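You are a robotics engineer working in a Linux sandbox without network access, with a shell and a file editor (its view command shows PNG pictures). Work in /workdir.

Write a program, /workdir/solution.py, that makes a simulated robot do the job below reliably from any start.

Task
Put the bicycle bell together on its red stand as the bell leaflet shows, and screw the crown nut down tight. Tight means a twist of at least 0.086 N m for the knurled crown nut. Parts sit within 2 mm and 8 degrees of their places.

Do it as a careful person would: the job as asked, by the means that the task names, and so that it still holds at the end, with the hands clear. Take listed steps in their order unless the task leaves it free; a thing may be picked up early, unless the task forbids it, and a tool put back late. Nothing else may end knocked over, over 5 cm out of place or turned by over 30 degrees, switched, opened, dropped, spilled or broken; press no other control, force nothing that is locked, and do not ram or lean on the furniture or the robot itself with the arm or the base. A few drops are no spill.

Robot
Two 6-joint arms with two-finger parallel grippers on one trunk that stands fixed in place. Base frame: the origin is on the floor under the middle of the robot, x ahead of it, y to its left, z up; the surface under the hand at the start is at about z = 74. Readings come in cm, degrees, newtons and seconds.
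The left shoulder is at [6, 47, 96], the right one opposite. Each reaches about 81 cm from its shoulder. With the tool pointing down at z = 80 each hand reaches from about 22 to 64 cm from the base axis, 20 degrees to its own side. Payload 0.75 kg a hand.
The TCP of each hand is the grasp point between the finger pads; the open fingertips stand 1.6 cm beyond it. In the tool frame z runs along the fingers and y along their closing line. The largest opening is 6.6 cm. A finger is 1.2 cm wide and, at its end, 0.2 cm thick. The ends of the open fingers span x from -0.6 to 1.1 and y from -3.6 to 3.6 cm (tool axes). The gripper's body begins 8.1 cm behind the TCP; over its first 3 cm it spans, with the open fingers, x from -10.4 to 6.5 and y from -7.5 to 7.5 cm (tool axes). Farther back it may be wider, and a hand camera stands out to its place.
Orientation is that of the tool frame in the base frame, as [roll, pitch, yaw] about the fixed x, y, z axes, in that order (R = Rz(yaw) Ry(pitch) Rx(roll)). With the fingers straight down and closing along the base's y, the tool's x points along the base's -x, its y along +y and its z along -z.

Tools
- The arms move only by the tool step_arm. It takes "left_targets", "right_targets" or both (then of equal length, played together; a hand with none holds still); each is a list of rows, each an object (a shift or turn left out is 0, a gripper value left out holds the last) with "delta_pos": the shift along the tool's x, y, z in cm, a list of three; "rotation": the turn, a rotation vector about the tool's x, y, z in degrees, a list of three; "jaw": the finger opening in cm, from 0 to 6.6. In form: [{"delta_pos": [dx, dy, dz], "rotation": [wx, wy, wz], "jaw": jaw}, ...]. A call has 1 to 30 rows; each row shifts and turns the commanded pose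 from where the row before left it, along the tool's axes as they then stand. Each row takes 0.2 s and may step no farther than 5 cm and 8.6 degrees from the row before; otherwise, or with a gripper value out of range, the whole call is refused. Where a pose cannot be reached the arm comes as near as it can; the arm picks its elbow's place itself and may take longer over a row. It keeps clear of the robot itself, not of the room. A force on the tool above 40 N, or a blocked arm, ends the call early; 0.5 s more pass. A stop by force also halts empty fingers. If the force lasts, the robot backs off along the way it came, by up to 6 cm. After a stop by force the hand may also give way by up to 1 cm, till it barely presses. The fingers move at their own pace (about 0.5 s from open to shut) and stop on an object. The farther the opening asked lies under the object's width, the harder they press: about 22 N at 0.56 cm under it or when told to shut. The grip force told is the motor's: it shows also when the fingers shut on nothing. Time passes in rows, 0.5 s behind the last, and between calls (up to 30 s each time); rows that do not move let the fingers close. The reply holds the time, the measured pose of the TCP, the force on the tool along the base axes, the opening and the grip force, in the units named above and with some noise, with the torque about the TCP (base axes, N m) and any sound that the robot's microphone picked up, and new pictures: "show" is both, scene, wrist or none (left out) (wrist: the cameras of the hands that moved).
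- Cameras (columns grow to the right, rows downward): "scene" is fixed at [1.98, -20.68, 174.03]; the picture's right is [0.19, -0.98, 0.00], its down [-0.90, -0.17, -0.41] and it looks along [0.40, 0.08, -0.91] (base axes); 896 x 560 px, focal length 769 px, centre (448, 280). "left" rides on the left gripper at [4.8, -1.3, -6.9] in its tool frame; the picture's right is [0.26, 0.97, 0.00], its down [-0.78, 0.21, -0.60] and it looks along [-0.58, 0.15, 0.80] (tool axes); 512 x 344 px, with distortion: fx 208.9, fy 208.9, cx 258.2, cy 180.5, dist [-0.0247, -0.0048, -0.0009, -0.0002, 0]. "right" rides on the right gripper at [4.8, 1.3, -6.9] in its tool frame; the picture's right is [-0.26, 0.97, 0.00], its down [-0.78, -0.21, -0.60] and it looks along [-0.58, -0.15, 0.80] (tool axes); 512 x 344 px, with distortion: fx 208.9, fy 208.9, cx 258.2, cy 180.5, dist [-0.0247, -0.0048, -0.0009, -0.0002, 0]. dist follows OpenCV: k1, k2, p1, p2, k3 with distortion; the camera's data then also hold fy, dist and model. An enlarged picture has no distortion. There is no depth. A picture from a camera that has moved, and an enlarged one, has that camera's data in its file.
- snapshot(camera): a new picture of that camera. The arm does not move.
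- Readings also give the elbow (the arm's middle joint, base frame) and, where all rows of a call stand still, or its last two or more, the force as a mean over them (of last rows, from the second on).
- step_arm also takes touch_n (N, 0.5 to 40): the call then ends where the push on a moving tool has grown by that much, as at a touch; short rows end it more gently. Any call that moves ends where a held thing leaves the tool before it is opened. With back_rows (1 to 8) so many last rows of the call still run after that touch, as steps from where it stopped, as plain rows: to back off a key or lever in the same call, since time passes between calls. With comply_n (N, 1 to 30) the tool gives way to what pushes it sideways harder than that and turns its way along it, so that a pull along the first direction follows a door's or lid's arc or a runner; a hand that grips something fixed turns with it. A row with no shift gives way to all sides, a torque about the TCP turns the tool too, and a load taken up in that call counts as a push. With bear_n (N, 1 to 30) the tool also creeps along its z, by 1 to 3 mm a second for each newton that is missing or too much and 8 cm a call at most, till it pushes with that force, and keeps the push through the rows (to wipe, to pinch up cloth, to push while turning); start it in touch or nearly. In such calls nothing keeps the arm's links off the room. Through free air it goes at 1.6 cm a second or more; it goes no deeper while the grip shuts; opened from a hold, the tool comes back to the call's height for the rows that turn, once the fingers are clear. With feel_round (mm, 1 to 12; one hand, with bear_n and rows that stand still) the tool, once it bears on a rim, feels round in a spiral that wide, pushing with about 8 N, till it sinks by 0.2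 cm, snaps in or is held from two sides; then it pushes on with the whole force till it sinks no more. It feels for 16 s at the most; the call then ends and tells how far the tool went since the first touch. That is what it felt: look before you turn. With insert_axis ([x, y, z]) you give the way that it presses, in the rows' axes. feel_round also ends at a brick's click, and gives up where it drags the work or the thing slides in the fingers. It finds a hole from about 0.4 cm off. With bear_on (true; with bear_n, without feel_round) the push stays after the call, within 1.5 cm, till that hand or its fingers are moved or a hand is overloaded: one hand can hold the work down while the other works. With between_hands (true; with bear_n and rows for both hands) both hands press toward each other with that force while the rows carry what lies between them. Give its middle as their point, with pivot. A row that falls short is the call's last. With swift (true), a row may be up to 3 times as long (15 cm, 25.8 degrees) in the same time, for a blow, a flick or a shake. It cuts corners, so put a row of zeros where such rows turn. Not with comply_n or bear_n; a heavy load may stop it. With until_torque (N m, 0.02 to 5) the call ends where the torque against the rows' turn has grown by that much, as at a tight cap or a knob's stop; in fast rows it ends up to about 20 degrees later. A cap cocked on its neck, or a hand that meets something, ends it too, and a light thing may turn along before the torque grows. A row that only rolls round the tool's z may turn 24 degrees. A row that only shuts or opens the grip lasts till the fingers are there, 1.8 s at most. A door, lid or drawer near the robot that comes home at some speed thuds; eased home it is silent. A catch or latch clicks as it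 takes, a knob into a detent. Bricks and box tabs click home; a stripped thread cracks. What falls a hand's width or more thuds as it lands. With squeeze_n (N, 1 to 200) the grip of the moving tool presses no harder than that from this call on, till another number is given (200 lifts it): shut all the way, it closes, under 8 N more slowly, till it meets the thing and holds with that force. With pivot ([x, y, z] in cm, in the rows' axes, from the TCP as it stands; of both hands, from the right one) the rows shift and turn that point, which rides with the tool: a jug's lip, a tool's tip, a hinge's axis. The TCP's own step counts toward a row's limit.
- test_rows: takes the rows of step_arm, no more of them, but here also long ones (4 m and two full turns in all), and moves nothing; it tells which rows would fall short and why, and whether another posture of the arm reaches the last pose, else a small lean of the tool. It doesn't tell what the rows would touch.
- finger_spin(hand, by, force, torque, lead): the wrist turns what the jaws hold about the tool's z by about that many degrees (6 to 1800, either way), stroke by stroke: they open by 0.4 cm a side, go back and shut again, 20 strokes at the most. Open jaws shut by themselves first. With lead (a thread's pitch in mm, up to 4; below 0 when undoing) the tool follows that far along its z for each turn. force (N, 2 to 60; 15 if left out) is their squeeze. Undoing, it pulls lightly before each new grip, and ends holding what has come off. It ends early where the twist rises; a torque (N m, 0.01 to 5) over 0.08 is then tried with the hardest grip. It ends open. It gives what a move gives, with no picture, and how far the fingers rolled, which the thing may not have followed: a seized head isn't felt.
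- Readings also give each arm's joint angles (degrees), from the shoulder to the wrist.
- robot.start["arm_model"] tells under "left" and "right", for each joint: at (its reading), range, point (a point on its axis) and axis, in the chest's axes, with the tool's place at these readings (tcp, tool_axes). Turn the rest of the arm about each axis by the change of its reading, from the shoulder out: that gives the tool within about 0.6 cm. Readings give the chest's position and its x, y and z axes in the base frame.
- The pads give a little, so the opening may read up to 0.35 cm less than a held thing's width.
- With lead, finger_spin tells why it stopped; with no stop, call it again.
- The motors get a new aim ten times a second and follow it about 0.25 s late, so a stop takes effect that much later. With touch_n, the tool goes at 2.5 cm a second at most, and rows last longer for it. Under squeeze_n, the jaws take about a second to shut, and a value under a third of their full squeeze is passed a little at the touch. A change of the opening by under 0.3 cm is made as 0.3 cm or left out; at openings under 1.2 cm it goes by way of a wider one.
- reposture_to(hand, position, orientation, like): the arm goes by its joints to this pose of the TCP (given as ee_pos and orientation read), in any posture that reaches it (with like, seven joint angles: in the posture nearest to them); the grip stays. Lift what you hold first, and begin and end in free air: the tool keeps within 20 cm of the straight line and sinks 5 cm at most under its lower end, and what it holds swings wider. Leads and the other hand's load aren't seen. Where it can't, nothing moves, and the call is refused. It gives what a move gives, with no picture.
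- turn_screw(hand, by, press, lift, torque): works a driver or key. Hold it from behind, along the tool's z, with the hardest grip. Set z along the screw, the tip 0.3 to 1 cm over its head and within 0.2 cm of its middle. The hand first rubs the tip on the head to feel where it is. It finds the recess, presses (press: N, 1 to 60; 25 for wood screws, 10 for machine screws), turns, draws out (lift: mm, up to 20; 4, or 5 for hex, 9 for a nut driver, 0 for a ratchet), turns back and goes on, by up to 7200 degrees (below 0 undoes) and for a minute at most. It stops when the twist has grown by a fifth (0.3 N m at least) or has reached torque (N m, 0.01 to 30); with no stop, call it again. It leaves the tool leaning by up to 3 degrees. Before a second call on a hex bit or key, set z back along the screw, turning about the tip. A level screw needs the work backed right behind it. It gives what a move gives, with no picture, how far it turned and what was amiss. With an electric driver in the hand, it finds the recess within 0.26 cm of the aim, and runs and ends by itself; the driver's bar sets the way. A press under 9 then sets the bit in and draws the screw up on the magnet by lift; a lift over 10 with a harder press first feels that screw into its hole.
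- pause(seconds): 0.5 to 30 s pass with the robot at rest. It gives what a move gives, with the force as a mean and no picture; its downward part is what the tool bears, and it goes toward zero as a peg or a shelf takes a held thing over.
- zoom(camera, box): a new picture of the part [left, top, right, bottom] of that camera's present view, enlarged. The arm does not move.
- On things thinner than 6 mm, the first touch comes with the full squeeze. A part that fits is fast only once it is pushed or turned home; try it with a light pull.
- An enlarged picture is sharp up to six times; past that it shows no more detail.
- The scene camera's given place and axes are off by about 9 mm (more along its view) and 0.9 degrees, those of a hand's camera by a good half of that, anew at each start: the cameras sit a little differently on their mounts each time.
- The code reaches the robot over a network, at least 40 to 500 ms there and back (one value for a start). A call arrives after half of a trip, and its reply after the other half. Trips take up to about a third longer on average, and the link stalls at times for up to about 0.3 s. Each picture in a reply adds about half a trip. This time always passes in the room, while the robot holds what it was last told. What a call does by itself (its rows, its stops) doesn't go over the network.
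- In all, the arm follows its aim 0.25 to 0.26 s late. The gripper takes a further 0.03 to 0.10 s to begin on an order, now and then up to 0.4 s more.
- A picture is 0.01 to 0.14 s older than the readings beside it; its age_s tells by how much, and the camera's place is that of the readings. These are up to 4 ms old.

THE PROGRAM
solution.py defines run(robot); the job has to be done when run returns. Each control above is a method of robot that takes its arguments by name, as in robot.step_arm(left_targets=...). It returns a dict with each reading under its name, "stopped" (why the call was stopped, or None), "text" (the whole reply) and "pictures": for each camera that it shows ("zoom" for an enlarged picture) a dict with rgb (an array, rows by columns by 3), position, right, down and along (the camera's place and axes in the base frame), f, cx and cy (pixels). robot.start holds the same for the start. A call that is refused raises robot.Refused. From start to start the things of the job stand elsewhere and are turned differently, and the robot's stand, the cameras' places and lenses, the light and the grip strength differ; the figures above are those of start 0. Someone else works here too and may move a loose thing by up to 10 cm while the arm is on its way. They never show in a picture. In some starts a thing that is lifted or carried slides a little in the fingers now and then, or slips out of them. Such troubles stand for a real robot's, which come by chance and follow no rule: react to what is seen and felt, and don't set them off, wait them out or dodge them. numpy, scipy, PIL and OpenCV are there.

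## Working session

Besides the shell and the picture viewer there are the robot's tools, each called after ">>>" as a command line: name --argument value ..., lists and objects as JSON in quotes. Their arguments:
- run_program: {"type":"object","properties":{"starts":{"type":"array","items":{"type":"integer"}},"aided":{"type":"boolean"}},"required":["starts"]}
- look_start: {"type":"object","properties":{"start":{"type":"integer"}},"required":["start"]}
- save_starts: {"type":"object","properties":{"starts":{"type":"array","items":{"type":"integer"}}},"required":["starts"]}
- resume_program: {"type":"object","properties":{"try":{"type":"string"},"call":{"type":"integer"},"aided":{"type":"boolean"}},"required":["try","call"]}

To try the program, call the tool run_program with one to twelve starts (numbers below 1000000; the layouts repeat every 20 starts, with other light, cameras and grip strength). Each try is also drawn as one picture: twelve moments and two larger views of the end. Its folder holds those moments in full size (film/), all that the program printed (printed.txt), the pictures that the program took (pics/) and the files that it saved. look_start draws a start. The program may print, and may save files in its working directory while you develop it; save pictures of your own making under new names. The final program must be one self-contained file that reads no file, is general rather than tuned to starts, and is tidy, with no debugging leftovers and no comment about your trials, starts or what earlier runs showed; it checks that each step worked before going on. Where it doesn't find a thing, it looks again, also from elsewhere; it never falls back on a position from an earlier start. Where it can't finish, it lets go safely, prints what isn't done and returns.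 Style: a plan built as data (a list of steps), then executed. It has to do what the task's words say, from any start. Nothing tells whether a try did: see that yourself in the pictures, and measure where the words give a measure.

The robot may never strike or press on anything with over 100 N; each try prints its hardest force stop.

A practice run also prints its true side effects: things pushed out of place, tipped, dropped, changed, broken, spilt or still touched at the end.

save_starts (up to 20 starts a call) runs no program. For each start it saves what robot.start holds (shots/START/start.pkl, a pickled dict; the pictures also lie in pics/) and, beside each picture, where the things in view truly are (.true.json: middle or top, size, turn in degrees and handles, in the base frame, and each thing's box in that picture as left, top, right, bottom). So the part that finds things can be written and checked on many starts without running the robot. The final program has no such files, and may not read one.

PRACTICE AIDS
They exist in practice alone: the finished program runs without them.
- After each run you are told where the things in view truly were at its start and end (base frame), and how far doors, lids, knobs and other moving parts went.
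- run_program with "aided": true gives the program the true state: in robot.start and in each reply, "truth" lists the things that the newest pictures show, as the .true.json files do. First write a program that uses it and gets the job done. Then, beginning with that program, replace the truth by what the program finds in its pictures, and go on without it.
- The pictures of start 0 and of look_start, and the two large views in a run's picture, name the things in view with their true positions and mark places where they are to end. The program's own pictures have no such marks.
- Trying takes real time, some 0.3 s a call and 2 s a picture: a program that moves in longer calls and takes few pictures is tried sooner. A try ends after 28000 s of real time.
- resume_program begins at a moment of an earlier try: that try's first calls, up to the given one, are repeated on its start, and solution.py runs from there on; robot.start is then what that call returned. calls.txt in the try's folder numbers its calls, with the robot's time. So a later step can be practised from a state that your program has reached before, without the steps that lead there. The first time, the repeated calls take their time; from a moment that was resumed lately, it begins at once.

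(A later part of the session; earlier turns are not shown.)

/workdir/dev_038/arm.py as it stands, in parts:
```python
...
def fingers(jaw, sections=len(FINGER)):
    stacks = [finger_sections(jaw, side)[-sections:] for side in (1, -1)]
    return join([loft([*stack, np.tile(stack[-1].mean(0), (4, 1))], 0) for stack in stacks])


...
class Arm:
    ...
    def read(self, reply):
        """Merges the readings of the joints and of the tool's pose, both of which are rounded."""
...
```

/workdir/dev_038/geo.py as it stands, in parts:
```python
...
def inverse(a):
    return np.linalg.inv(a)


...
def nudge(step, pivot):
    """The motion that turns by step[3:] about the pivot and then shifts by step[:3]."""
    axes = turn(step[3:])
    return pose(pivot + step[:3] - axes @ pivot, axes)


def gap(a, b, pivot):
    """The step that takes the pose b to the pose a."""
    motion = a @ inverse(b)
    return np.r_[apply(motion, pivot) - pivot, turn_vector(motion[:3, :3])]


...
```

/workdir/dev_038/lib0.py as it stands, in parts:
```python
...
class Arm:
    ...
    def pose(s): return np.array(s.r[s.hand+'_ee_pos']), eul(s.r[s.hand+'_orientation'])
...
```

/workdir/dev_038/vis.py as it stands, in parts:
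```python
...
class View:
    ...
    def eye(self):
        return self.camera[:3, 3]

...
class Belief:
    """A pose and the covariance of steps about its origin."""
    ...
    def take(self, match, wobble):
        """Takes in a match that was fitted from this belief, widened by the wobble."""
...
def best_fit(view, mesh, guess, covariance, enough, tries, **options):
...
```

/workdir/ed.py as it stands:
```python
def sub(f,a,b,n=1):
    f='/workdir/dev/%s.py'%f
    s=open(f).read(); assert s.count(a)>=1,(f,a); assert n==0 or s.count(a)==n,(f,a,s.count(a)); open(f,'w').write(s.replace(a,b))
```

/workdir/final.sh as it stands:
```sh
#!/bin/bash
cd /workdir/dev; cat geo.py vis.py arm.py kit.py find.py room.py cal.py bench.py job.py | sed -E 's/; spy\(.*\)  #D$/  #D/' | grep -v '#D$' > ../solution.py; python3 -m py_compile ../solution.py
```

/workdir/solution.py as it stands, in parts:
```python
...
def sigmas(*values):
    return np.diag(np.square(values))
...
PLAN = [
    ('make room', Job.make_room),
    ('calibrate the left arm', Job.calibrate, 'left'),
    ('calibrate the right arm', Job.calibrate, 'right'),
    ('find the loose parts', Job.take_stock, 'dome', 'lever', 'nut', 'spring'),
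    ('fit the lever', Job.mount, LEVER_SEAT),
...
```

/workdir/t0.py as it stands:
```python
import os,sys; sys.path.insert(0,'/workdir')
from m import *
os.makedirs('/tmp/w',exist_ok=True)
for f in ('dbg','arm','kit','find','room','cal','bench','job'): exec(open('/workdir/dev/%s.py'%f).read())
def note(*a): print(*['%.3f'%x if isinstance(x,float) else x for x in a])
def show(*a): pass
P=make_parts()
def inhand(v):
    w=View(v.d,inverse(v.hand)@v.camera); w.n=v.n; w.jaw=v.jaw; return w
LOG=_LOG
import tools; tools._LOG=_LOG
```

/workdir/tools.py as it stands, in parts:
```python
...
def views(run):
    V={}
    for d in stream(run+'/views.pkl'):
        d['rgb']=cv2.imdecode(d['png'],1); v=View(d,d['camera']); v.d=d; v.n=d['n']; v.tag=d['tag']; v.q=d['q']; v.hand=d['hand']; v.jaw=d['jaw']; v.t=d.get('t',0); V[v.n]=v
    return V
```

```bash
cd /workdir && export OMP_NUM_THREADS=1 OPENBLAS_NUM_THREADS=1 && cat > /tmp/ft.py <<'E'
exec(open('/workdir/t0.py').read())
import glob
def trial(seen, sig, tries):
    palm=inverse(seen[0].d['camera'])@seen[0].d['hand']
    step,cov=np.zeros(6),np.diag(sig)**2; scores=[]
    for view in seen[::-1]+seen:
        view.camera=inverse(palm)
        b=Belief(nudge(step,np.zeros(3)),cov)
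        m=best_fit(view,fingers(view.jaw,2),b.pose,cov+1e-5*np.eye(6),0.8,tries)
        scores.append(m.score); b.take(m,1e-5*np.eye(6)); step,cov=gap(b.pose,pose(),np.zeros(3)),b.covariance
    return step,scores
for run in ['038_start710','038_start717','038_start719','037_start609']:
    V=tools.views('/workdir/runs/'+run)
    ks=[k for k in V if V[k].tag=='cal' and V[k].jaw<3]
    for k in ks:
        seen=[V[k],V[k+1]]
        out=[]
        for sig,tries in (([.4,.4,.5,.6,.6,.6],6),([.55,.45,.55,.6,.6,.6],10),([.6,.45,.6,.6,.6,.6],16)):
            ok=0
            t=time.time()
            for r in range(6):
                s,sc=trial(seen,sig,tries); ok+=min(sc[2:])>.65
            out.append((ok,round((time.time()-t)/6,1)))
        print(run,k,out,s,np.round(sc,2),flush=True)
E
python3 /tmp/ft.py
```

```text
038_start710 12 [(np.int64(0), 0.2), (np.int64(4), 0.1), (np.int64(4), 0.3)] [ 1.47  -0.172  0.313  0.634  0.091  1.356] [0.47 0.36 0.37 0.45]
038_start710 14 [(np.int64(0), 0.2), (np.int64(6), 0.1), (np.int64(6), 0.2)] [ 1.225 -0.273 -0.726 -0.108 -0.196 -0.252] [0.94 0.78 0.79 0.91]
038_start710 16 [(np.int64(0), 0.2), (np.int64(5), 0.2), (np.int64(5), 0.4)] [ 1.226 -0.273 -0.723 -0.112 -0.232 -0.242] [0.79 0.9  0.91 0.77]
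038_start710 29 [(np.int64(4), 0.1), (np.int64(6), 0.2), (np.int64(6), 0.3)] [ 1.222 -0.273 -0.719 -0.082 -0.144 -0.251] [0.95 0.75 0.79 0.86]
038_start710 42 [(np.int64(6), 0.0), (np.int64(6), 0.0), (np.int64(6), 0.0)] [ 0.023 -0.087  0.298 -0.36  -0.498  0.129] [0.97 0.85 0.86 0.95]
038_start717 12 [(np.int64(6), 0.0), (np.int64(6), 0.0), (np.int64(6), 0.0)] [-0.781  0.021  0.74   0.523 -0.315 -0.525] [0.97 0.86 0.88 0.94]
038_start717 25 [(np.int64(6), 0.0), (np.int64(6), 0.0), (np.int64(6), 0.0)] [-0.802  0.292  0.696 -0.526 -0.479  0.055] [0.91 0.89 0.89 0.89]
038_start719 12 [(np.int64(6), 0.0), (np.int64(6), 0.0), (np.int64(6), 0.0)] [-0.076  0.86  -0.206 -0.547 -0.577 -0.199] [0.96 0.86 0.87 0.91]
038_start719 25 [(np.int64(6), 0.0), (np.int64(6), 0.0), (np.int64(6), 0.0)] [ 0.087  0.135 -0.133 -0.216 -0.661 -0.658] [0.95 0.84 0.85 0.94]
037_start609 12 [(np.int64(6), 0.1), (np.int64(6), 0.1), (np.int64(6), 0.2)] [ 0.84  -0.356 -0.474  0.918 -0.101 -0.613] [0.92 0.71 0.74 0.87]
037_start609 25 [(np.int64(6), 0.0), (np.int64(6), 0.0), (np.int64(6), 0.0)] [-0.589  0.108  0.368 -0.289 -1.278  0.317] [0.88 0.8  0.81 0.88]
```

```bash
cd /workdir && python3 - <<'E'
from ed import sub
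sub('cal', "np.diag([0.4, 0.4, 0.5, 0.6, 0.6, 0.6]) ** 2", "sigmas(0.6, 0.45, 0.6, 0.6, 0.6, 0.6)")
sub('cal', "covariance + 1e-5 * np.eye(6), 0.8, 6)", "covariance + 1e-5 * np.eye(6), 0.8, 16)")
sub('cal', "np.diag([0.6, 0.6, 1, 3, 3, 3]) ** 2, 0.5, 8, cover=view.fingers,", "sigmas(0.6, 0.6, 1, 3, 3, 3), 0.5, 8, cover=view.fingers,")
sub('job', "for name, *_ in PLAN[number:-1]))", "for name, *_ in PLAN[number:-1] or [step]))")
E
./final.sh && python3 unused.py; awk 'length>120' solution.py | wc -l; wc -l solution.py; grep -nE "note\(|_LOG|show\(|spy\(|#D|trace\(|record\(|truth|open\(" solution.py; cp -r dev dev_039; cp solution.py final_039.py
```

```text
unused def run
undefined []
0
1950 solution.py
422:        if match.score > 0.2 and np.trace(covariance[:3, :3]) > 0.1:
```

>>> run_program --starts '[800,802,804,805,807,811,815,816,814,809,817,801]'

```text
start 800: the program ran to its end; ended at 2509 s after 1570 calls; force stops 0; side effects: none; picture: runs/039_start800/film.png
truly, at the start (base frame, cm): thumb lever middle [50.6, -33.3, 74.7], turned 52.0 degrees; return spring middle [45.7, -14.9, 75.2], turned -15.0 degrees; white gear middle [35.5, 7.5, 75.9], turned -90.0 degrees; brass pinion middle [35.5, 15.0, 76.0], turned -90.0 degrees; green rotor middle [43.5, 8.5, 76.2], turned -90.0 degrees; striker ring middle [43.8, 16.0, 75.9], turned -90.0 degrees; striker ring middle [50.6, 16.0, 75.9], turned -90.0 degrees; chrome dome middle [53.1, 0.6, 76.0], turned -5.0 degrees; knurled crown nut middle [51.4, 9.5, 75.5], turned -136.0 degrees; bell stand middle [44.0, -4.0, 79.7], turned -90.0 degrees; bell board middle [43.0, -4.0, 75.1], turned -90.0 degrees; bell leaflet middle [70.0, -31.5, 87.3], turned -90.0 degrees
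truly, at the end (base frame, cm): thumb lever middle [41.4, -5.4, 81.8], turned -92.0 degrees; return spring middle [43.7, -5.8, 81.6], turned 1.0 degrees; white gear middle [43.8, -2.6, 81.5], turned -42.0 degrees; brass pinion middle [43.9, -4.1, 81.7], turned -39.0 degrees; green rotor middle [43.9, -4.1, 82.5], turned -89.0 degrees; striker ring middle [43.8, -2.6, 82.5], turned -66.0 degrees; chrome dome middle [43.9, -4.1, 82.7], turned -4.0 degrees; knurled crown nut middle [43.9, -4.1, 84.4], turned -178.0 degrees; cage nut middle [54.0, -56.5, 76.1], turned -90.0 degrees; cage nut middle [54.0, -63.0, 76.1], turned -90.0 degrees; dust shield middle [60.5, -56.5, 75.9], turned -90.0 degrees; worn pulley middle [55.0, -70.5, 76.1], turned -90.0 degrees; dust shield middle [60.5, -63.0, 75.9], turned -90.0 degrees
The bell is put together and its nut is tight.

start 802: the program ran to its end; ended at 2312 s after 1258 calls; force stops 0; side effects: none; picture: runs/039_start802/film.png
truly, at the start (base frame, cm): thumb lever middle [47.8, -31.8, 75.3], turned 126.0 degrees; return spring middle [52.2, -23.5, 75.2], turned -10.0 degrees; white gear middle [35.5, 7.5, 75.9], turned -90.0 degrees; brass pinion middle [35.5, 15.0, 76.0], turned -90.0 degrees; green rotor middle [43.5, 8.5, 76.2], turned -90.0 degrees; striker ring middle [43.8, 16.0, 75.9], turned -90.0 degrees; striker ring middle [50.6, 16.0, 75.9], turned -90.0 degrees; chrome dome middle [31.5, -28.1, 75.9], turned -7.0 degrees; knurled crown nut middle [47.6, 6.4, 75.5], turned 13.0 degrees; bell stand middle [44.0, -4.0, 79.7], turned -90.0 degrees; bell board middle [43.0, -4.0, 75.1], turned -90.0 degrees; bell leaflet middle [70.0, -31.5, 87.3], turned -90.0 degrees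; orange t-shirt middle [73.7, 1.6, 76.6], its own corners (two of the hem, then the upper outer ends) [[71.4, 7.1, 74.6], [76.1, 4.5, 74.2], [70.3, 0.6, 74.1], [88.3, 1.7, 74.7]], the middle of its top edge [77.5, -2.4, 74.2], 20% lying open
truly, at the end (base frame, cm): thumb lever middle [41.4, -5.4, 81.8], turned -91.0 degrees; return spring middle [43.8, -5.8, 81.7], turned -179.0 degrees; white gear middle [43.8, -2.6, 81.5], turned -73.0 degrees; brass pinion middle [43.9, -4.2, 81.7], turned -64.0 degrees; green rotor middle [43.9, -4.2, 82.5], turned -92.0 degrees; striker ring middle [43.9, -2.6, 82.5], turned -48.0 degrees; striker ring middle [43.8, -5.7, 82.5], turned 158.0 degrees; chrome dome middle [43.9, -4.1, 82.7], turned 153.0 degrees; knurled crown nut middle [43.9, -4.1, 84.4], turned 17.0 degrees; cage nut middle [54.0, -56.5, 76.1], turned -90.0 degrees; cage nut middle [54.0, -63.0, 76.1], turned -90.0 degrees; dust shield middle [60.5, -56.5, 75.9], turned -90.0 degrees; worn pulley middle [55.0, -70.5, 76.1], turned -90.0 degrees; dust shield middle [60.5, -63.0, 75.9], turned -90.0 degrees
The bell is put together and its nut is tight.

start 804: the program ran to its end; ended at 1943 s after 1238 calls; force stops 0; side effects: none; picture: runs/039_start804/film.png
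truly, at the start (base frame, cm): thumb lever middle [54.6, -5.7, 75.6], turned -37.0 degrees; return spring middle [55.4, -13.0, 75.2], turned 174.0 degrees; white gear middle [35.5, 7.5, 75.9], turned -90.0 degrees; brass pinion middle [35.5, 15.0, 76.0], turned -90.0 degrees; green rotor middle [43.5, 8.5, 76.2], turned -90.0 degrees; striker ring middle [43.8, 16.0, 75.9], turned -90.0 degrees; striker ring middle [50.6, 16.0, 75.9], turned -90.0 degrees; chrome dome middle [46.7, -22.7, 76.0], turned 78.0 degrees; knurled crown nut middle [50.5, 6.4, 75.5], turned 95.0 degrees; bell stand middle [44.0, -4.0, 79.7], turned -90.0 degrees; bell board middle [43.0, -4.0, 75.1], turned -90.0 degrees
truly, at the end (base frame, cm): thumb lever middle [41.4, -5.5, 81.8], turned -88.0 degrees; white gear middle [43.8, -2.6, 81.5], turned -58.0 degrees; brass pinion middle [43.9, -4.1, 81.7], turned 14.0 degrees; green rotor middle [43.9, -4.2, 82.5], turned -92.0 degrees; striker ring middle [44.0, -2.6, 82.5], turned -46.0 degrees; chrome dome middle [43.9, -4.1, 82.7], turned -56.0 degrees; knurled crown nut middle [43.9, -4.1, 84.4], turned -88.0 degrees; cage nut middle [54.0, -56.5, 76.1], turned -90.0 degrees; cage nut middle [54.0, -63.0, 76.1], turned -90.0 degrees; dust shield middle [60.5, -56.5, 75.9], turned -90.0 degrees; worn pulley middle [55.0, -70.5, 76.1], turned -90.0 degrees; dust shield middle [60.5, -63.0, 75.9], turned -90.0 degrees
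Setback (start the nut): the nut is not where it was expected
The bell is put together and its nut is tight.

start 805: the program ran to its end; ended at 2674 s after 1519 calls; force stops 0; side effects: none; picture: runs/039_start805/film.png
truly, at the start (base frame, cm): thumb lever middle [39.5, -28.3, 74.7], turned 163.0 degrees; return spring middle [35.1, -11.7, 75.2], turned 140.0 degrees; white gear middle [40.5, 12.5, 75.9], turned -90.0 degrees; brass pinion middle [40.5, 20.0, 76.0], turned -90.0 degrees; green rotor middle [48.5, 13.5, 76.2], turned -90.0 degrees; striker ring middle [48.8, 21.0, 75.9], turned -90.0 degrees; striker ring middle [55.6, 21.0, 75.9], turned -90.0 degrees; chrome dome middle [59.5, -10.1, 76.0], turned 110.0 degrees; knurled crown nut middle [40.1, -5.8, 75.5], turned -83.0 degrees; bell stand middle [49.0, 1.0, 79.7], turned -90.0 degrees; bell board middle [48.0, 1.0, 75.1], turned -90.0 degrees
truly, at the end (base frame, cm): thumb lever middle [46.4, -0.2, 81.8], turned -91.0 degrees; return spring middle [48.8, -0.6, 81.6], turned 1.0 degrees; white gear middle [48.8, 2.6, 81.5], turned -23.0 degrees; brass pinion middle [48.9, 1.1, 81.7], turned 35.0 degrees; green rotor middle [48.9, 1.1, 82.5], turned -90.0 degrees; striker ring middle [48.9, 2.6, 82.5], turned -45.0 degrees; chrome dome middle [48.9, 1.1, 82.7], turned 126.0 degrees; knurled crown nut middle [48.9, 1.1, 84.4], turned -160.0 degrees; cage nut middle [59.0, -51.5, 76.1], turned -90.0 degrees; cage nut middle [59.0, -58.0, 76.1], turned -90.0 degrees; worn pulley middle [60.0, -65.5, 76.1], turned -90.0 degrees
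The bell is put together and its nut is tight.

start 807: the program ran to its end; ended at 2483 s after 1578 calls; force stops 0; side effects: none; picture: runs/039_start807/film.png
truly, at the start (base frame, cm): thumb lever middle [42.9, -19.5, 75.6], turned 160.0 degrees; return spring middle [51.6, 1.8, 74.9], turned -164.0 degrees; white gear middle [30.5, 17.5, 75.9], turned -90.0 degrees; brass pinion middle [30.5, 25.0, 76.0], turned -90.0 degrees; green rotor middle [38.5, 18.5, 76.2], turned -90.0 degrees; striker ring middle [38.8, 26.0, 75.9], turned -90.0 degrees; striker ring middle [45.6, 26.0, 75.9], turned -90.0 degrees; chrome dome middle [46.0, -7.4, 76.0], turned 126.0 degrees; knurled crown nut middle [49.8, -15.1, 75.5], turned -171.0 degrees; folded orange t-shirt middle [67.5, 34.2, 77.1], turned -89.0 degrees; folded orange t-shirt middle [68.0, 34.8, 75.0], turned -91.0 degrees; bell stand middle [39.0, 6.0, 79.7], turned -90.0 degrees; bell board middle [38.0, 6.0, 75.1], turned -90.0 degrees; orange t-shirt middle [68.7, 11.5, 76.6], its own corners (two of the hem, then the upper outer ends) [[66.4, 17.0, 74.6], [71.1, 14.5, 74.2], [65.3, 10.6, 74.1], [83.3, 11.7, 74.7]], the middle of its top edge [72.5, 7.6, 74.2], 20% lying open
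truly, at the end (base frame, cm): thumb lever middle [36.5, 4.8, 81.8], turned -89.0 degrees; return spring middle [38.9, 4.4, 81.7], turned -180.0 degrees; green rotor middle [38.9, 6.1, 82.5], turned -89.0 degrees; striker ring middle [38.9, 7.6, 82.5], turned -46.0 degrees; striker ring middle [39.0, 4.6, 82.5], turned 0.0 degrees; chrome dome middle [38.9, 6.1, 82.7], turned 43.0 degrees; knurled crown nut middle [38.9, 6.1, 84.4], turned -108.0 degrees; cage nut middle [49.0, -46.5, 76.1], turned -90.0 degrees; cage nut middle [49.0, -53.0, 76.1], turned -90.0 degrees; worn pulley middle [50.0, -60.5, 76.1], turned -90.0 degrees; dust shield middle [55.5, -46.5, 75.9], turned -90.0 degrees; dust shield middle [55.5, -53.0, 75.9], turned -90.0 degrees; pulley middle [50.5, -69.0, 76.1], turned -90.0 degrees; dust shield middle [62.0, -46.5, 75.9], turned -90.0 degrees; dust shield middle [62.0, -53.0, 75.9], turned -90.0 degrees
Setback (fit the spring): the fingers missed the spring
The bell is put together and its nut is tight.

start 811: the program ran to its end; ended at 2105 s after 1335 calls; force stops 0; side effects: none; picture: runs/039_start811/film.png
truly, at the start (base frame, cm): thumb lever middle [52.1, 10.3, 75.6], turned -127.0 degrees; return spring middle [44.3, -29.9, 75.2], turned 75.0 degrees; white gear middle [35.5, 7.5, 75.9], turned -90.0 degrees; brass pinion middle [35.5, 15.0, 76.0], turned -90.0 degrees; green rotor middle [43.5, 8.5, 76.2], turned -90.0 degrees; striker ring middle [43.8, 16.0, 75.9], turned -90.0 degrees; striker ring middle [50.6, 16.0, 75.9], turned -90.0 degrees; chrome dome middle [51.2, -16.2, 76.0], turned 28.0 degrees; knurled crown nut middle [31.8, -2.5, 75.5], turned 26.0 degrees; bell stand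 middle [44.0, -4.0, 79.7], turned -90.0 degrees; bell board middle [43.0, -4.0, 75.1], turned -90.0 degrees
truly, at the end (base frame, cm): thumb lever middle [41.4, -5.4, 81.8], turned -89.0 degrees; white gear middle [43.8, -2.6, 81.5], turned -57.0 degrees; brass pinion middle [43.9, -4.1, 81.7], turned 106.0 degrees; green rotor middle [43.9, -4.1, 82.5], turned -91.0 degrees; striker ring middle [43.8, -2.5, 82.5], turned -37.0 degrees; striker ring middle [43.9, -5.6, 82.5], turned 157.0 degrees; chrome dome middle [43.9, -4.1, 82.7], turned 27.0 degrees; knurled crown nut middle [43.9, -4.1, 84.4], turned 72.0 degrees; cage nut middle [54.0, -56.5, 76.1], turned -90.0 degrees; cage nut middle [54.0, -63.0, 76.1], turned -90.0 degrees; dust shield middle [60.5, -56.5, 75.9], turned -90.0 degrees; worn pulley middle [55.0, -70.5, 76.1], turned -90.0 degrees; dust shield middle [60.5, -63.0, 75.9], turned -90.0 degrees
Setback (fit the lever): the lever is not where it was expected
The bell is put together and its nut is tight.

start 815: the program ran to its end; ended at 2258 s after 1385 calls; force stops 0; side effects: none; picture: runs/039_start815/film.png
truly, at the start (base frame, cm): thumb lever middle [49.3, 13.0, 75.6], turned -156.0 degrees; return spring middle [32.1, -20.3, 75.2], turned -13.0 degrees; white gear middle [35.5, 7.5, 75.9], turned -90.0 degrees; brass pinion middle [35.5, 15.0, 76.0], turned -90.0 degrees; green rotor middle [43.5, 8.5, 76.2], turned -90.0 degrees; striker ring middle [43.8, 16.0, 75.9], turned -90.0 degrees; striker ring middle [50.6, 16.0, 75.9], turned -90.0 degrees; chrome dome middle [56.3, 2.8, 75.9], turned 71.0 degrees; knurled crown nut middle [50.6, -17.0, 75.5], turned -35.0 degrees; bell stand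 middle [44.0, -4.0, 79.7], turned -90.0 degrees; bell board middle [43.0, -4.0, 75.1], turned -90.0 degrees
truly, at the end (base frame, cm): thumb lever middle [41.4, -5.5, 81.8], turned -89.0 degrees; return spring middle [43.8, -5.8, 81.7], turned 0.0 degrees; white gear middle [43.8, -2.6, 81.5], turned -57.0 degrees; brass pinion middle [43.9, -4.1, 81.7], turned 15.0 degrees; green rotor middle [43.9, -4.1, 82.5], turned -91.0 degrees; striker ring middle [43.9, -2.5, 82.5], turned -46.0 degrees; striker ring middle [43.9, -5.5, 82.5], turned 158.0 degrees; chrome dome middle [43.9, -4.2, 82.7], turned 24.0 degrees; knurled crown nut middle [43.9, -4.1, 84.4], turned -47.0 degrees; cage nut middle [54.0, -56.5, 76.1], turned -90.0 degrees; cage nut middle [54.0, -63.0, 76.1], turned -90.0 degrees; dust shield middle [60.5, -56.5, 75.9], turned -90.0 degrees; worn pulley middle [55.0, -70.5, 76.1], turned -90.0 degrees; dust shield middle [60.5, -63.0, 75.9], turned -90.0 degrees
The bell is put together and its nut is tight.

start 816: the program ran to its end; ended at 2398 s after 1360 calls; force stops 0; side effects: none; picture: runs/039_start816/film.png
truly, at the start (base frame, cm): thumb lever middle [43.5, -25.5, 75.5], turned -2.0 degrees; return spring middle [52.3, -26.1, 74.3], turned -143.0 degrees; white gear middle [40.5, 12.5, 75.9], turned -90.0 degrees; brass pinion middle [40.5, 20.0, 76.0], turned -90.0 degrees; green rotor middle [48.5, 13.5, 76.2], turned -90.0 degrees; striker ring middle [48.8, 21.0, 75.9], turned -90.0 degrees; striker ring middle [55.6, 21.0, 75.9], turned -90.0 degrees; chrome dome middle [36.1, 6.0, 76.0], turned -169.0 degrees; knurled crown nut middle [36.8, -16.9, 75.5], turned -153.0 degrees; bell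 stand middle [49.0, 1.0, 79.7], turned -90.0 degrees; bell board middle [48.0, 1.0, 75.1], turned -90.0 degrees; bell leaflet middle [75.0, -26.5, 87.3], turned -90.0 degrees
truly, at the end (base frame, cm): thumb lever middle [46.4, -0.2, 81.8], turned -90.0 degrees; return spring middle [48.8, -0.5, 81.7], turned -179.0 degrees; white gear middle [48.8, 2.6, 81.5], turned -10.0 degrees; brass pinion middle [48.9, 1.1, 81.7], turned 14.0 degrees; green rotor middle [48.9, 1.1, 82.5], turned -91.0 degrees; striker ring middle [48.8, 2.7, 82.5], turned -47.0 degrees; chrome dome middle [48.8, 1.1, 82.7], turned 89.0 degrees; knurled crown nut middle [48.9, 1.1, 84.4], turned 78.0 degrees; cage nut middle [59.0, -51.5, 76.1], turned -90.0 degrees; cage nut middle [59.0, -58.0, 76.1], turned -90.0 degrees; worn pulley middle [60.0, -65.5, 76.1], turned -90.0 degrees
Setback (start the nut): stopped in row 8 (right hand): the held thing left the tool; the commanded pose 
The bell is put together and its nut is tight.

start 814: the program ran to its end; ended at 4145 s after 2381 calls; force stops 0; side effects: none; picture: runs/039_start814/film.png
truly, at the start (base frame, cm): thumb lever middle [29.9, -3.8, 75.6], turned 77.0 degrees; return spring middle [35.7, -37.2, 74.3], turned -97.0 degrees; white gear middle [30.5, 2.5, 75.9], turned -90.0 degrees; brass pinion middle [30.5, 10.0, 76.0], turned -90.0 degrees; green rotor middle [38.5, 3.5, 76.2], turned -90.0 degrees; striker ring middle [38.8, 11.0, 75.9], turned -90.0 degrees; striker ring middle [45.6, 11.0, 75.9], turned -90.0 degrees; chrome dome middle [45.0, -34.3, 76.0], turned -135.0 degrees; knurled crown nut middle [52.7, -12.0, 74.8], turned -85.0 degrees; bell stand middle [39.0,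 -9.0, 79.7], turned -90.0 degrees; bell board middle [38.0, -9.0, 75.1], turned -90.0 degrees; bell leaflet middle [65.0, -36.5, 87.3], turned -90.0 degrees; orange t-shirt middle [68.7, -3.5, 76.6], its own corners (two of the hem, then the upper outer ends) [[66.4, 2.0, 74.6], [71.1, -0.5, 74.2], [65.3, -4.4, 74.1], [83.3, -3.3, 74.7]], the middle of its top edge [72.5, -7.4, 74.2], 20% lying open
truly, at the end (base frame, cm): thumb lever middle [36.3, -10.3, 81.8], turned -91.0 degrees; white gear middle [38.7, -7.5, 81.5], turned -107.0 degrees; brass pinion middle [38.8, -9.1, 81.7], turned -65.0 degrees; green rotor middle [38.7, -9.1, 82.5], turned -91.0 degrees; striker ring middle [38.7, -7.5, 82.5], turned -47.0 degrees; striker ring middle [38.7, -10.5, 82.5], turned 157.0 degrees; chrome dome middle [38.8, -9.0, 82.7], turned 56.0 degrees; knurled crown nut middle [38.8, -9.0, 84.4], turned -75.0 degrees; cage nut middle [49.0, -61.5, 76.1], turned -90.0 degrees; cage nut middle [49.0, -68.0, 76.1], turned -90.0 degrees; dust shield middle [55.5, -61.5, 75.9], turned -90.0 degrees; bell leaflet middle [65.0, -36.5, 87.3], turned -90.0 degrees; dust shield middle [55.5, -68.0, 75.9], turned -90.0 degrees; worn pulley middle [50.0, -75.5, 76.1], turned -90.0 degrees; dust shield middle [62.0, -61.5, 75.9], turned -90.0 degrees
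Setback (start the nut): stopped in row 3 (right hand): the held thing left the tool; the commanded pose 
Setback (start the nut): stopped in row 7 (right hand): the held thing left the tool; the commanded pose 
Setback (screw the nut down tight): the nut does not get tight
The bell is put together and its nut is tight.

start 809: the program ran to its end; ended at 1426 s after 942 calls; force stops 0; side effects: none; picture: runs/039_start809/film.png
truly, at the start (base frame, cm): thumb lever middle [41.9, 15.3, 75.6], turned 164.0 degrees; return spring middle [29.2, -6.6, 74.3], turned 100.0 degrees; white gear middle [35.5, 7.5, 75.9], turned -90.0 degrees; brass pinion middle [35.5, 15.0, 76.0], turned -90.0 degrees; green rotor middle [43.5, 8.5, 76.2], turned -90.0 degrees; striker ring middle [43.8, 16.0, 75.9], turned -90.0 degrees; striker ring middle [50.6, 16.0, 75.9], turned -90.0 degrees; chrome dome middle [44.3, -16.4, 76.0], turned -107.0 degrees; knurled crown nut middle [28.8, -13.2, 74.6], turned 167.0 degrees; bell stand middle [44.0, -4.0, 79.7], turned -90.0 degrees; bell board middle [43.0, -4.0, 75.1], turned -90.0 degrees; folded orange t-shirt middle [72.5, 24.2, 77.1], turned -89.0 degrees; folded orange t-shirt middle [73.0, 24.8, 75.0], turned -91.0 degrees
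truly, at the end (base frame, cm): thumb lever middle [41.5, -5.3, 81.8], turned -91.0 degrees; return spring middle [29.2, -6.6, 74.3], turned 100.0 degrees; white gear middle [35.5, 7.5, 75.9], turned -90.0 degrees; brass pinion middle [35.5, 15.0, 76.0], turned -90.0 degrees; green rotor middle [43.5, 8.5, 76.2], turned -90.0 degrees; striker ring middle [43.8, 16.0, 75.9], turned -90.0 degrees; striker ring middle [50.6, 16.0, 75.9], turned -90.0 degrees; chrome dome middle [44.3, -16.4, 76.0], turned -107.0 degrees; knurled crown nut middle [28.8, -13.2, 74.6], turned 167.0 degrees; bell board middle [43.0, -4.0, 75.1], turned -90.0 degrees; bell stand middle [44.0, -4.0, 79.7], turned -90.0 degrees
's body); 
Setback (fit the spring): the spring has moved
Setback (fit the spring): the spring is not where it was expected
Setback (fit the spring): stopped in row 2 (left hand): the arm was blocked (hand on the robot's body); th
Setback (fit the spring): row 1 steps farther than a row can; nothing moved
Setback (fit the spring): row 1 steps farther than a row can; nothing moved
Setback (fit the spring): row 1 steps farther than a row can; nothing moved
Setback (fit the spring): row 1 steps farther than a row can; nothing moved
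Setback (fit the spring): row 1 steps farther than a row can; nothing moved
Setback (fit the spring): row 1 steps farther than a row can; nothing moved
Setback (clear the hands): row 1 steps farther than a row can; nothing moved
Setback (clear the hands): row 1 steps farther than a row can; nothing moved
Setback (clear the hands): row 1 steps farther than a row can; nothing moved
Setback (clear the hands): row 1 steps farther than a row can; nothing moved
Setback (clear the hands): row 1 steps farther than a row can; nothing moved
Setback (clear the hands): row 1 steps farther than a row can; nothing moved
Setback (clear the hands): row 1 steps farther than a row can; nothing moved
Setback (clear the hands): row 1 steps farther than a row can; nothing moved
Setback (clear the hands): row 1 steps farther than a row can; nothing moved
Setback (clear the hands): row 1 steps farther than a row can; nothing moved
Setback (clear the hands): row 1 steps farther than a row can; nothing moved
Setback (clear the hands): row 1 steps farther than a row can; nothing moved
Setback (clear the hands): row 1 steps farther than a row can; nothing moved
Setback (clear the hands): row 1 steps farther than a row can; nothing moved
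Setback (clear the hands): row 1 steps farther than a row can; nothing moved
Setback (clear the hands): row 1 steps farther than a row can; nothing moved
Setback (clear the hands): row 1 steps farther than a row can; nothing moved
Setback (clear the hands): row 1 steps farther than a row can; nothing moved
Setback (clear the hands): row 1 steps farther than a row can; nothing moved
Setback (clear the hands): row 1 steps farther than a row can; nothing moved
Not done: fit the spring, check the lever, fit the gear, fit the pinion, check the lever again, fit the rotor, fit the first ring, check the rotor, fit the second ring, check the rotor again, check the lever once more, fit the dome, start the nut, screw the nut down tight

start 817: the program ran to its end; ended at 2262 s after 1249 calls; force stops 0; side effects: none; picture: runs/039_start817/film.png
truly, at the start (base frame, cm): thumb lever middle [47.0, -18.3, 74.5], turned 36.0 degrees; return spring middle [37.7, 1.1, 75.2], turned -159.0 degrees; white gear middle [35.5, 22.5, 75.9], turned -90.0 degrees; brass pinion middle [35.5, 30.0, 76.0], turned -90.0 degrees; green rotor middle [43.5, 23.5, 76.2], turned -90.0 degrees; striker ring middle [43.8, 31.0, 75.9], turned -90.0 degrees; striker ring middle [50.6, 31.0, 75.9], turned -90.0 degrees; chrome dome middle [33.1, 7.4, 76.0], turned -59.0 degrees; knurled crown nut middle [52.5, 11.4, 75.5], turned -52.0 degrees; bell stand middle [44.0, 11.0, 79.7], turned -90.0 degrees; bell board middle [43.0, 11.0, 75.1], turned -90.0 degrees; folded orange t-shirt middle [72.4, 39.2, 77.1], turned -89.0 degrees; orange t-shirt middle [73.7, 16.6, 76.6], its own corners (two of the hem, then the upper outer ends) [[71.4, 22.1, 74.6], [76.1, 19.5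, 74.2], [70.3, 15.6, 74.1], [88.3, 16.7, 74.7]], the middle of its top edge [77.5, 12.6, 74.2], 20% lying open; folded orange t-shirt middle [73.0, 39.9, 75.0], turned -91.0 degrees
truly, at the end (base frame, cm): thumb lever middle [41.5, 9.8, 81.8], turned -89.0 degrees; return spring middle [43.8, 9.4, 81.7], turned -1.0 degrees; white gear middle [43.8, 12.6, 81.5], turned 22.0 degrees; brass pinion middle [44.0, 11.1, 81.7], turned -40.0 degrees; green rotor middle [43.9, 11.1, 82.5], turned -90.0 degrees; striker ring middle [43.9, 12.6, 82.5], turned -45.0 degrees; striker ring middle [43.9, 9.6, 82.5], turned 7.0 degrees; chrome dome middle [44.0, 11.1, 82.7], turned 143.0 degrees; knurled crown nut middle [43.9, 11.1, 84.4], turned -83.0 degrees; cage nut middle [54.0, -48.0, 76.1], turned -90.0 degrees; cage nut middle [54.0, -41.5, 76.1], turned -90.0 degrees; worn pulley middle [55.0, -55.5, 76.1], turned -90.0 degrees; pulley middle [55.5, -64.0, 76.1], turned -90.0 degrees; dust shield middle [60.5, -48.0, 75.9], turned -90.0 degrees; dust shield middle [60.5, -41.5, 75.9], turned -90.0 degrees; pulley middle [55.5, -72.0, 76.1], turned -90.0 degrees
The bell is put together and its nut is tight.

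start 801: the program ran to its end; ended at 1789 s after 1158 calls; force stops 0; side effects: none; picture: runs/039_start801/film.png
truly, at the start (base frame, cm): thumb lever middle [33.0, -8.2, 75.6], turned 31.0 degrees; return spring middle [33.9, 8.1, 75.2], turned -58.0 degrees; white gear middle [35.5, 12.5, 75.9], turned -90.0 degrees; brass pinion middle [35.5, 20.0, 76.0], turned -90.0 degrees; green rotor middle [43.5, 13.5, 76.2], turned -90.0 degrees; striker ring middle [43.8, 21.0, 75.9], turned -90.0 degrees; striker ring middle [50.6, 21.0, 75.9], turned -90.0 degrees; chrome dome middle [44.9, -13.0, 76.0], turned 166.0 degrees; knurled crown nut middle [34.7, -16.4, 75.5], turned -27.0 degrees; bell stand middle [44.0, 1.0, 79.7], turned -90.0 degrees; bell board middle [43.0, 1.0, 75.1], turned -90.0 degrees; bell leaflet middle [70.0, -26.5, 87.3], turned -90.0 degrees
truly, at the end (base frame, cm): thumb lever middle [41.3, -0.2, 81.8], turned -90.0 degrees; return spring middle [43.7, -0.5, 81.7], turned -180.0 degrees; white gear middle [43.8, 2.7, 81.5], turned 8.0 degrees; brass pinion middle [43.9, 1.2, 81.7], turned 64.0 degrees; green rotor middle [43.8, 1.1, 82.5], turned -91.0 degrees; striker ring middle [43.9, 2.7, 82.5], turned -46.0 degrees; chrome dome middle [43.8, 1.2, 82.7], turned 78.0 degrees; knurled crown nut middle [43.8, 1.2, 84.4], turned 159.0 degrees; cage nut middle [54.0, -51.5, 76.1], turned -90.0 degrees; cage nut middle [54.0, -58.0, 76.1], turned -90.0 degrees; worn pulley middle [55.0, -65.5, 76.1], turned -90.0 degrees; dust shield middle [60.5, -51.5, 75.9], turned -90.0 degrees; dust shield middle [60.5, -58.0, 75.9], turned -90.0 degrees
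The bell is put together and its nut is tight.
```

```bash
cd /workdir && cat runs/039_start809/printed.txt | head -30; ls runs/039_start809 | head; wc -l runs/039_start809/calls.txt; tail -130 runs/039_start809/calls.txt | cut -c1-220 | head -70
```

```text
Setback (fit the spring): the spring has moved
Setback (fit the spring): there is no way to move the spring
Setback (fit the spring): the spring is not where it was expected
Setback (fit the spring): stopped in row 5 (right hand): the arm was blocked (arm near the robot's body); 
Setback (fit the spring): the fingers missed the spring
Setback (fit the spring): there is no way to move the spring
Setback (fit the spring): there is no way to move the spring
Setback (fit the spring): the spring has moved
Setback (fit the spring): there is no way to move the spring
Setback (fit the spring): the fingers missed the spring
Setback (fit the spring): stopped in row 4 (right hand): the arm was blocked (arm near the robot's body); 
Setback (fit the spring): the spring has moved
Setback (fit the spring): the spring is not where it was expected
Setback (fit the spring): stopped in row 2 (left hand): the arm was blocked (hand on the robot's body); th
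Setback (fit the spring): row 1 steps farther than a row can; nothing moved
Setback (fit the spring): row 1 steps farther than a row can; nothing moved
Setback (fit the spring): row 1 steps farther than a row can; nothing moved
Setback (fit the spring): row 1 steps farther than a row can; nothing moved
Setback (fit the spring): row 1 steps farther than a row can; nothing moved
Setback (fit the spring): row 1 steps farther than a row can; nothing moved
Setback (clear the hands): row 1 steps farther than a row can; nothing moved
Setback (clear the hands): row 1 steps farther than a row can; nothing moved
Setback (clear the hands): row 1 steps farther than a row can; nothing moved
Setback (clear the hands): row 1 steps farther than a row can; nothing moved
Setback (clear the hands): row 1 steps farther than a row can; nothing moved
Setback (clear the hands): row 1 steps farther than a row can; nothing moved
Setback (clear the hands): row 1 steps farther than a row can; nothing moved
Setback (clear the hands): row 1 steps farther than a row can; nothing moved
Setback (clear the hands): row 1 steps farther than a row can; nothing moved
Setback (clear the hands): row 1 steps farther than a row can; nothing moved
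calls.txt
film
film.png
pics
printed.txt
solution.py
906 runs/039_start809/calls.txt
777 1215.2 s reposture_to
778 1217.3 s pause
779 1219.5 s pause
780 1221.6 s pause
781 1222.9 s step_arm
782 1225.0 s pause
783 1226.4 s step_arm
784 1228.5 s pause
785 1229.7 s step_arm
786 1231.3 s pause
787 1234.2 s step_arm
788 1235.0 s reposture_to
789 1236.1 s pause
790 1237.4 s step_arm
791 1238.2 s reposture_to
792 1239.3 s pause
793 1241.0 s pause
794 1243.9 s step_arm
795 1244.7 s reposture_to
796 1245.8 s pause
797 1247.7 s step_arm
798 1248.5 s reposture_to
799 1249.6 s pause
800 1249.7 s zoom
801 1251.2 s step_arm
802 1252.1 s reposture_to
803 1253.2 s pause
804 1253.3 s zoom
805 1259.3 s step_arm
806 1260.1 s reposture_to
807 1261.2 s pause
808 1261.3 s zoom
809 1263.2 s pause
810 1266.0 s step_arm
811 1266.9 s reposture_to
812 1268.0 s pause
813 1274.8 s step_arm
814 1276.8 s step_arm
815 1277.7 s reposture_to
816 1278.8 s pause
817 1285.5 s step_arm
818 1286.5 s step_arm
819 1287.4 s reposture_to
820 1288.5 s pause
821 1288.6 s zoom
822 1290.5 s pause
823 1293.3 s step_arm
824 1294.2 s reposture_to
825 1295.3 s pause
826 1296.3 s step_arm
827 1297.1 s reposture_to
828 1298.2 s pause
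829 1299.9 s pause
830 1302.7 s step_arm
831 1303.5 s reposture_to
832 1304.7 s pause
833 1306.7 s step_arm
834 1307.6 s reposture_to
835 1308.7 s pause
836 1308.8 s zoom
837 1315.5 s step_arm
838 1316.8 s step_arm
839 1317.6 s reposture_to
840 1318.7 s pause
841 1325.4 s step_arm
842 1326.2 s step_arm
843 1327.0 s reposture_to
844 1328.2 s pause
845 1328.3 s zoom
846 1335.5 s step_arm
```

View /workdir/runs/039_start809/film.png

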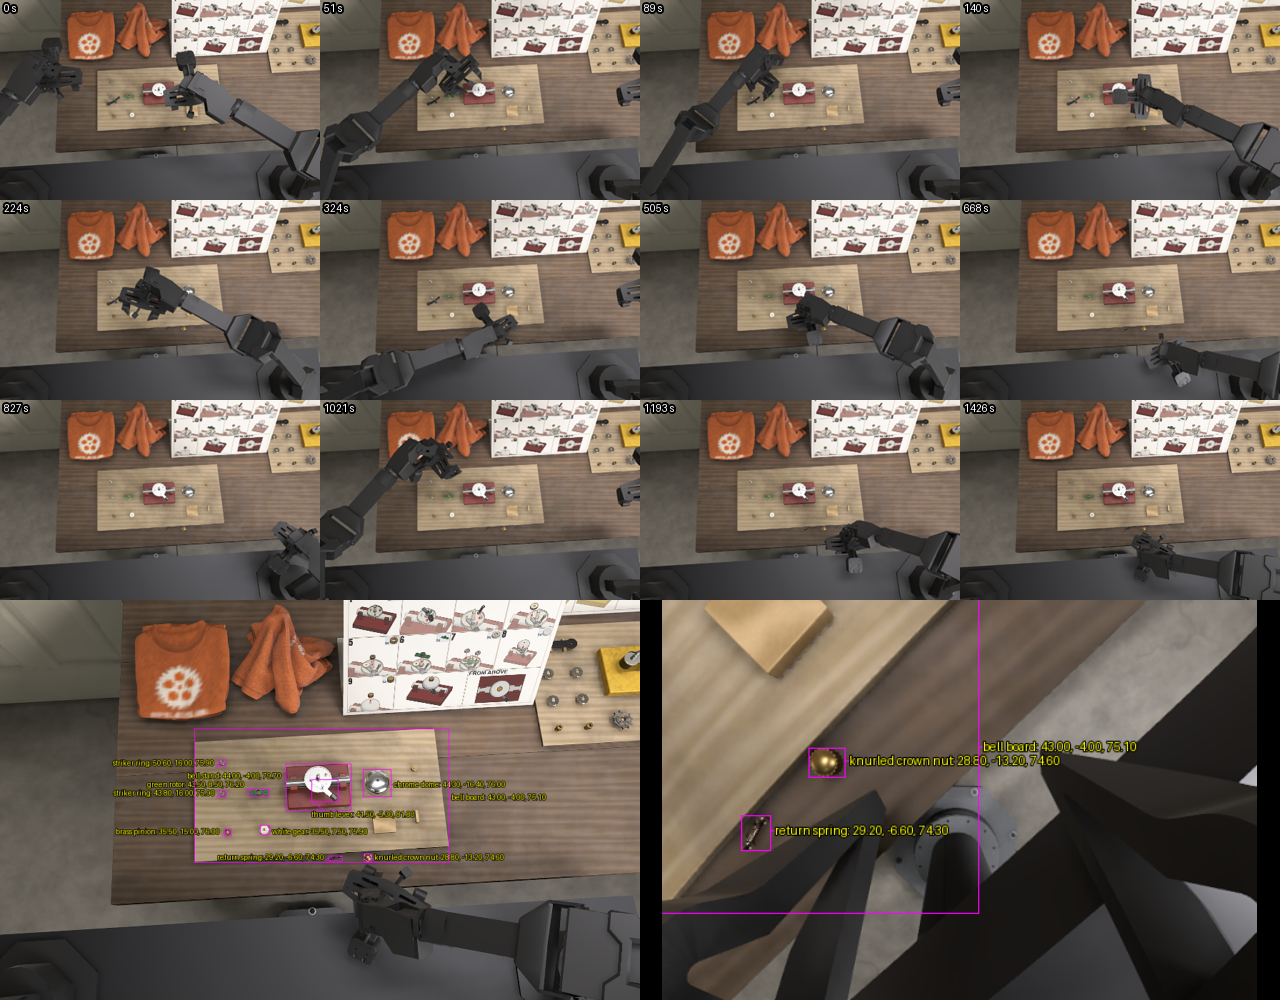

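```bash
cd /workdir && grep -nE "EXAMINE spring|way spring|pick spring|look spring|gripped spring|SETBACK|=====|held spring|DROPPED" runs/038_start709/log.txt | cut -c1-260 | head -70; cat runs/039_start809/printed.txt | tail -3; ls runs/039_start809/pics | wc -l; ls runs/039_start809/pics | tail -5
```

```text
37:[433 71] EXAMINE spring merits [0.522 0.509] score 0.347 [-14.976  -2.678  -0.477] tilt 65 yaw 100 low -0.90 sights 0.56 | 6.6 t65 z-0.90, 5.9 t106 z-0.87, 5.2 t136 z-0.85, 4.2 t30 z-0.80, 3.7 t46 z-0.90,
39:[433 71] ===== lever
65:[583 80] ===== spring
66:[583 80] way spring seat 24.891 right tilt 11 [-0.122 -1.631]
67:[583 84] way spring rest 18.455 right tilt 29 [-10.994  -3.86 ]
68:[595 84] pick spring right q [ 66.  44.  78. -12.  73. -20.] w 0.520 tool z [-0.309  0.824 -0.476] y [0.    0.5   0.866]
69:[595 84] look spring 0.27/0.30 n91 [-0.141  0.034 -0.026  0.795 -1.032 -1.219]
70:[600 85] look spring 0.26/0.33 n113 [ 0.005  0.002 -0.04   2.116 -7.153  1.508]
72:[607 85] gripped spring 0.510 10.600 [ 0.047 -0.015  0.012 -0.128  0.257 -0.114]
73:[612 85] held spring 0.16/0.26 n99 d0.07 [-0.186  0.044  0.152  3.128 -6.12   3.417] jaw 0.510
74:[612 85] way spring seat 9.276 right tilt 11 [-0.122 -1.631]
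76:[624 87] held spring 0.21/0.21 n93 [-0.    -0.005 -0.01  -0.174 -0.176  0.121] jaw 0.510
77:[624 87] SETBACK fit the spring the spring has shifted in the fingers
78:[632 87] ===== spring
79:[632 87] way spring rest 6.250 right tilt 24 [-10.978  -5.888]
82:[678 92] EXAMINE spring merits [0.487 0.43 ] score 0.314 [-10.555  -5.889   0.337] tilt 100 yaw 172 low 0.00 sights 0.57 | 5.1 t100 z0.00, 4.9 t120 z0.02, 4.8 t28 z0.00, 4.8 t151 z0.00, 3.5 t65 z0.00,
83:[678 92] way spring seat 25.000
84:[678 95] way spring rest 12.366 right tilt 48 [-11.202   5.955]
85:[693 95] pick spring right q [ 56.  45.  74.  -5.  78. -18.] w 2.700 tool z [-0.    -0.995 -0.105] y [ 1. -0.  0.]
86:[693 95] look spring 0.36/0.36 n161 [ 0.001  0.012 -0.045  1.473  0.904  0.551]
87:[699 96] look spring 0.32/0.32 n189 [-0.002  0.005  0.     0.478  0.072  0.009]
89:[709 96] gripped spring 2.650 8.600 [ 0.006 -0.013  0.     0.033  0.012 -0.007]
90:[713 96] held spring 0.32/0.34 n176 [-0.006 -0.029 -0.006  0.298 -0.358 -0.389] jaw 2.650
91:[713 97] way spring rest 13.086 right tilt 72 [-11.159   5.787]
92:[720 97] SETBACK fit the spring stopped in row 13 (right hand): the held thing left the tool; the commanded pose is now the measured one
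93:[722 97] DROPPED [-10.605   2.583   0.   ]
94:[727 97] ===== spring
95:[742 102] EXAMINE spring merits [0.256 0.263] score 0.178 [-10.229   1.384   0.279] tilt 0 yaw 104 low 0.00 sights 0.56 | 3.1 t0 z0.00, 2.9 t0 z0.00, 2.4 t0 z0.00, 2.4 t18 z0.06, 2.4 t6 z0.00,
97:[788 111] EXAMINE spring merits [0.533 0.591] score 0.335 [-8.944  0.287  0.279] tilt 0 yaw 170 low 0.00 sights 0.63 | 10.3 t0 z0.00, 9.8 t0 z0.00, 9.7 t0 z0.00, 8.7 t177 z0.02, 8.7 t176 z0.00,
98:[788 114] way spring seat 3.564 right tilt 6 [-0.122 -1.631]
99:[802 114] pick spring right q [  59.   48.   67.   -4.   70. -102.] w 0.520 tool z [-0.105  0.104 -0.989] y [0.    0.995 0.105]
100:[802 114] look spring 0.42/0.52 n183 d0.13 [-0.092 -0.056  0.065  0.034  0.305  0.001]
101:[808 115] look spring 0.38/0.40 n182 [-0.028  0.044  0.025  0.005  0.054 -0.519]
103:[818 115] gripped spring 0.470 10.300 [-0.022  0.092  0.089 -0.253 -0.124  0.06 ]
104:[822 115] held spring 0.51/0.55 n119 [ 0.045  0.    -0.007  0.184  2.777  0.367] jaw 0.470
105:[822 115] way spring seat 2.488 right tilt 6 [-0.122 -1.631]
107:[837 117] held spring 0.45/0.43 n117 [ 0.009  0.002  0.003 -0.222  1.071  0.471] jaw 0.470
111:[845 118] held spring 0.40/0.50 n118 [ -0.059  -0.015  -0.032   5.964 -16.115  -2.167] jaw 0.470
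115:[851 120] held spring 0.41/0.47 n113 d0.23 [ 0.007  0.001 -0.005  0.294  0.849  0.09 ] jaw 0.470
119:[886 121] held spring 0.38/0.58 n116 [ 0.091  0.013 -0.08  -8.307 15.721  2.399] jaw 0.470
124:[905 124] look spring 0.30/0.33 n191 [-0.039  0.016  0.034  0.081 -0.853  0.795]
131:[912 125] ===== gear
157:[1033 135] ===== pinion
195:[1188 147] ===== rotor
241:[1402 156] ===== first ring
271:[1520 163] ===== second ring
305:[1670 172] ===== dome
335:[1806 180] ===== nut
Setback (clear the hands): row 1 steps farther than a row can; nothing moved
Setback (clear the hands): row 1 steps farther than a row can; nothing moved
Not done: fit the spring, check the lever, fit the gear, fit the pinion, check the lever again, fit the rotor, fit the first ring, check the rotor, fit the second ring, check the rotor again, check the lever once more, fit the dome, start the nut, screw the nut down tight
470
943_zoom.png
947_zoom.json
947_zoom.png
951_zoom.json
951_zoom.png
```

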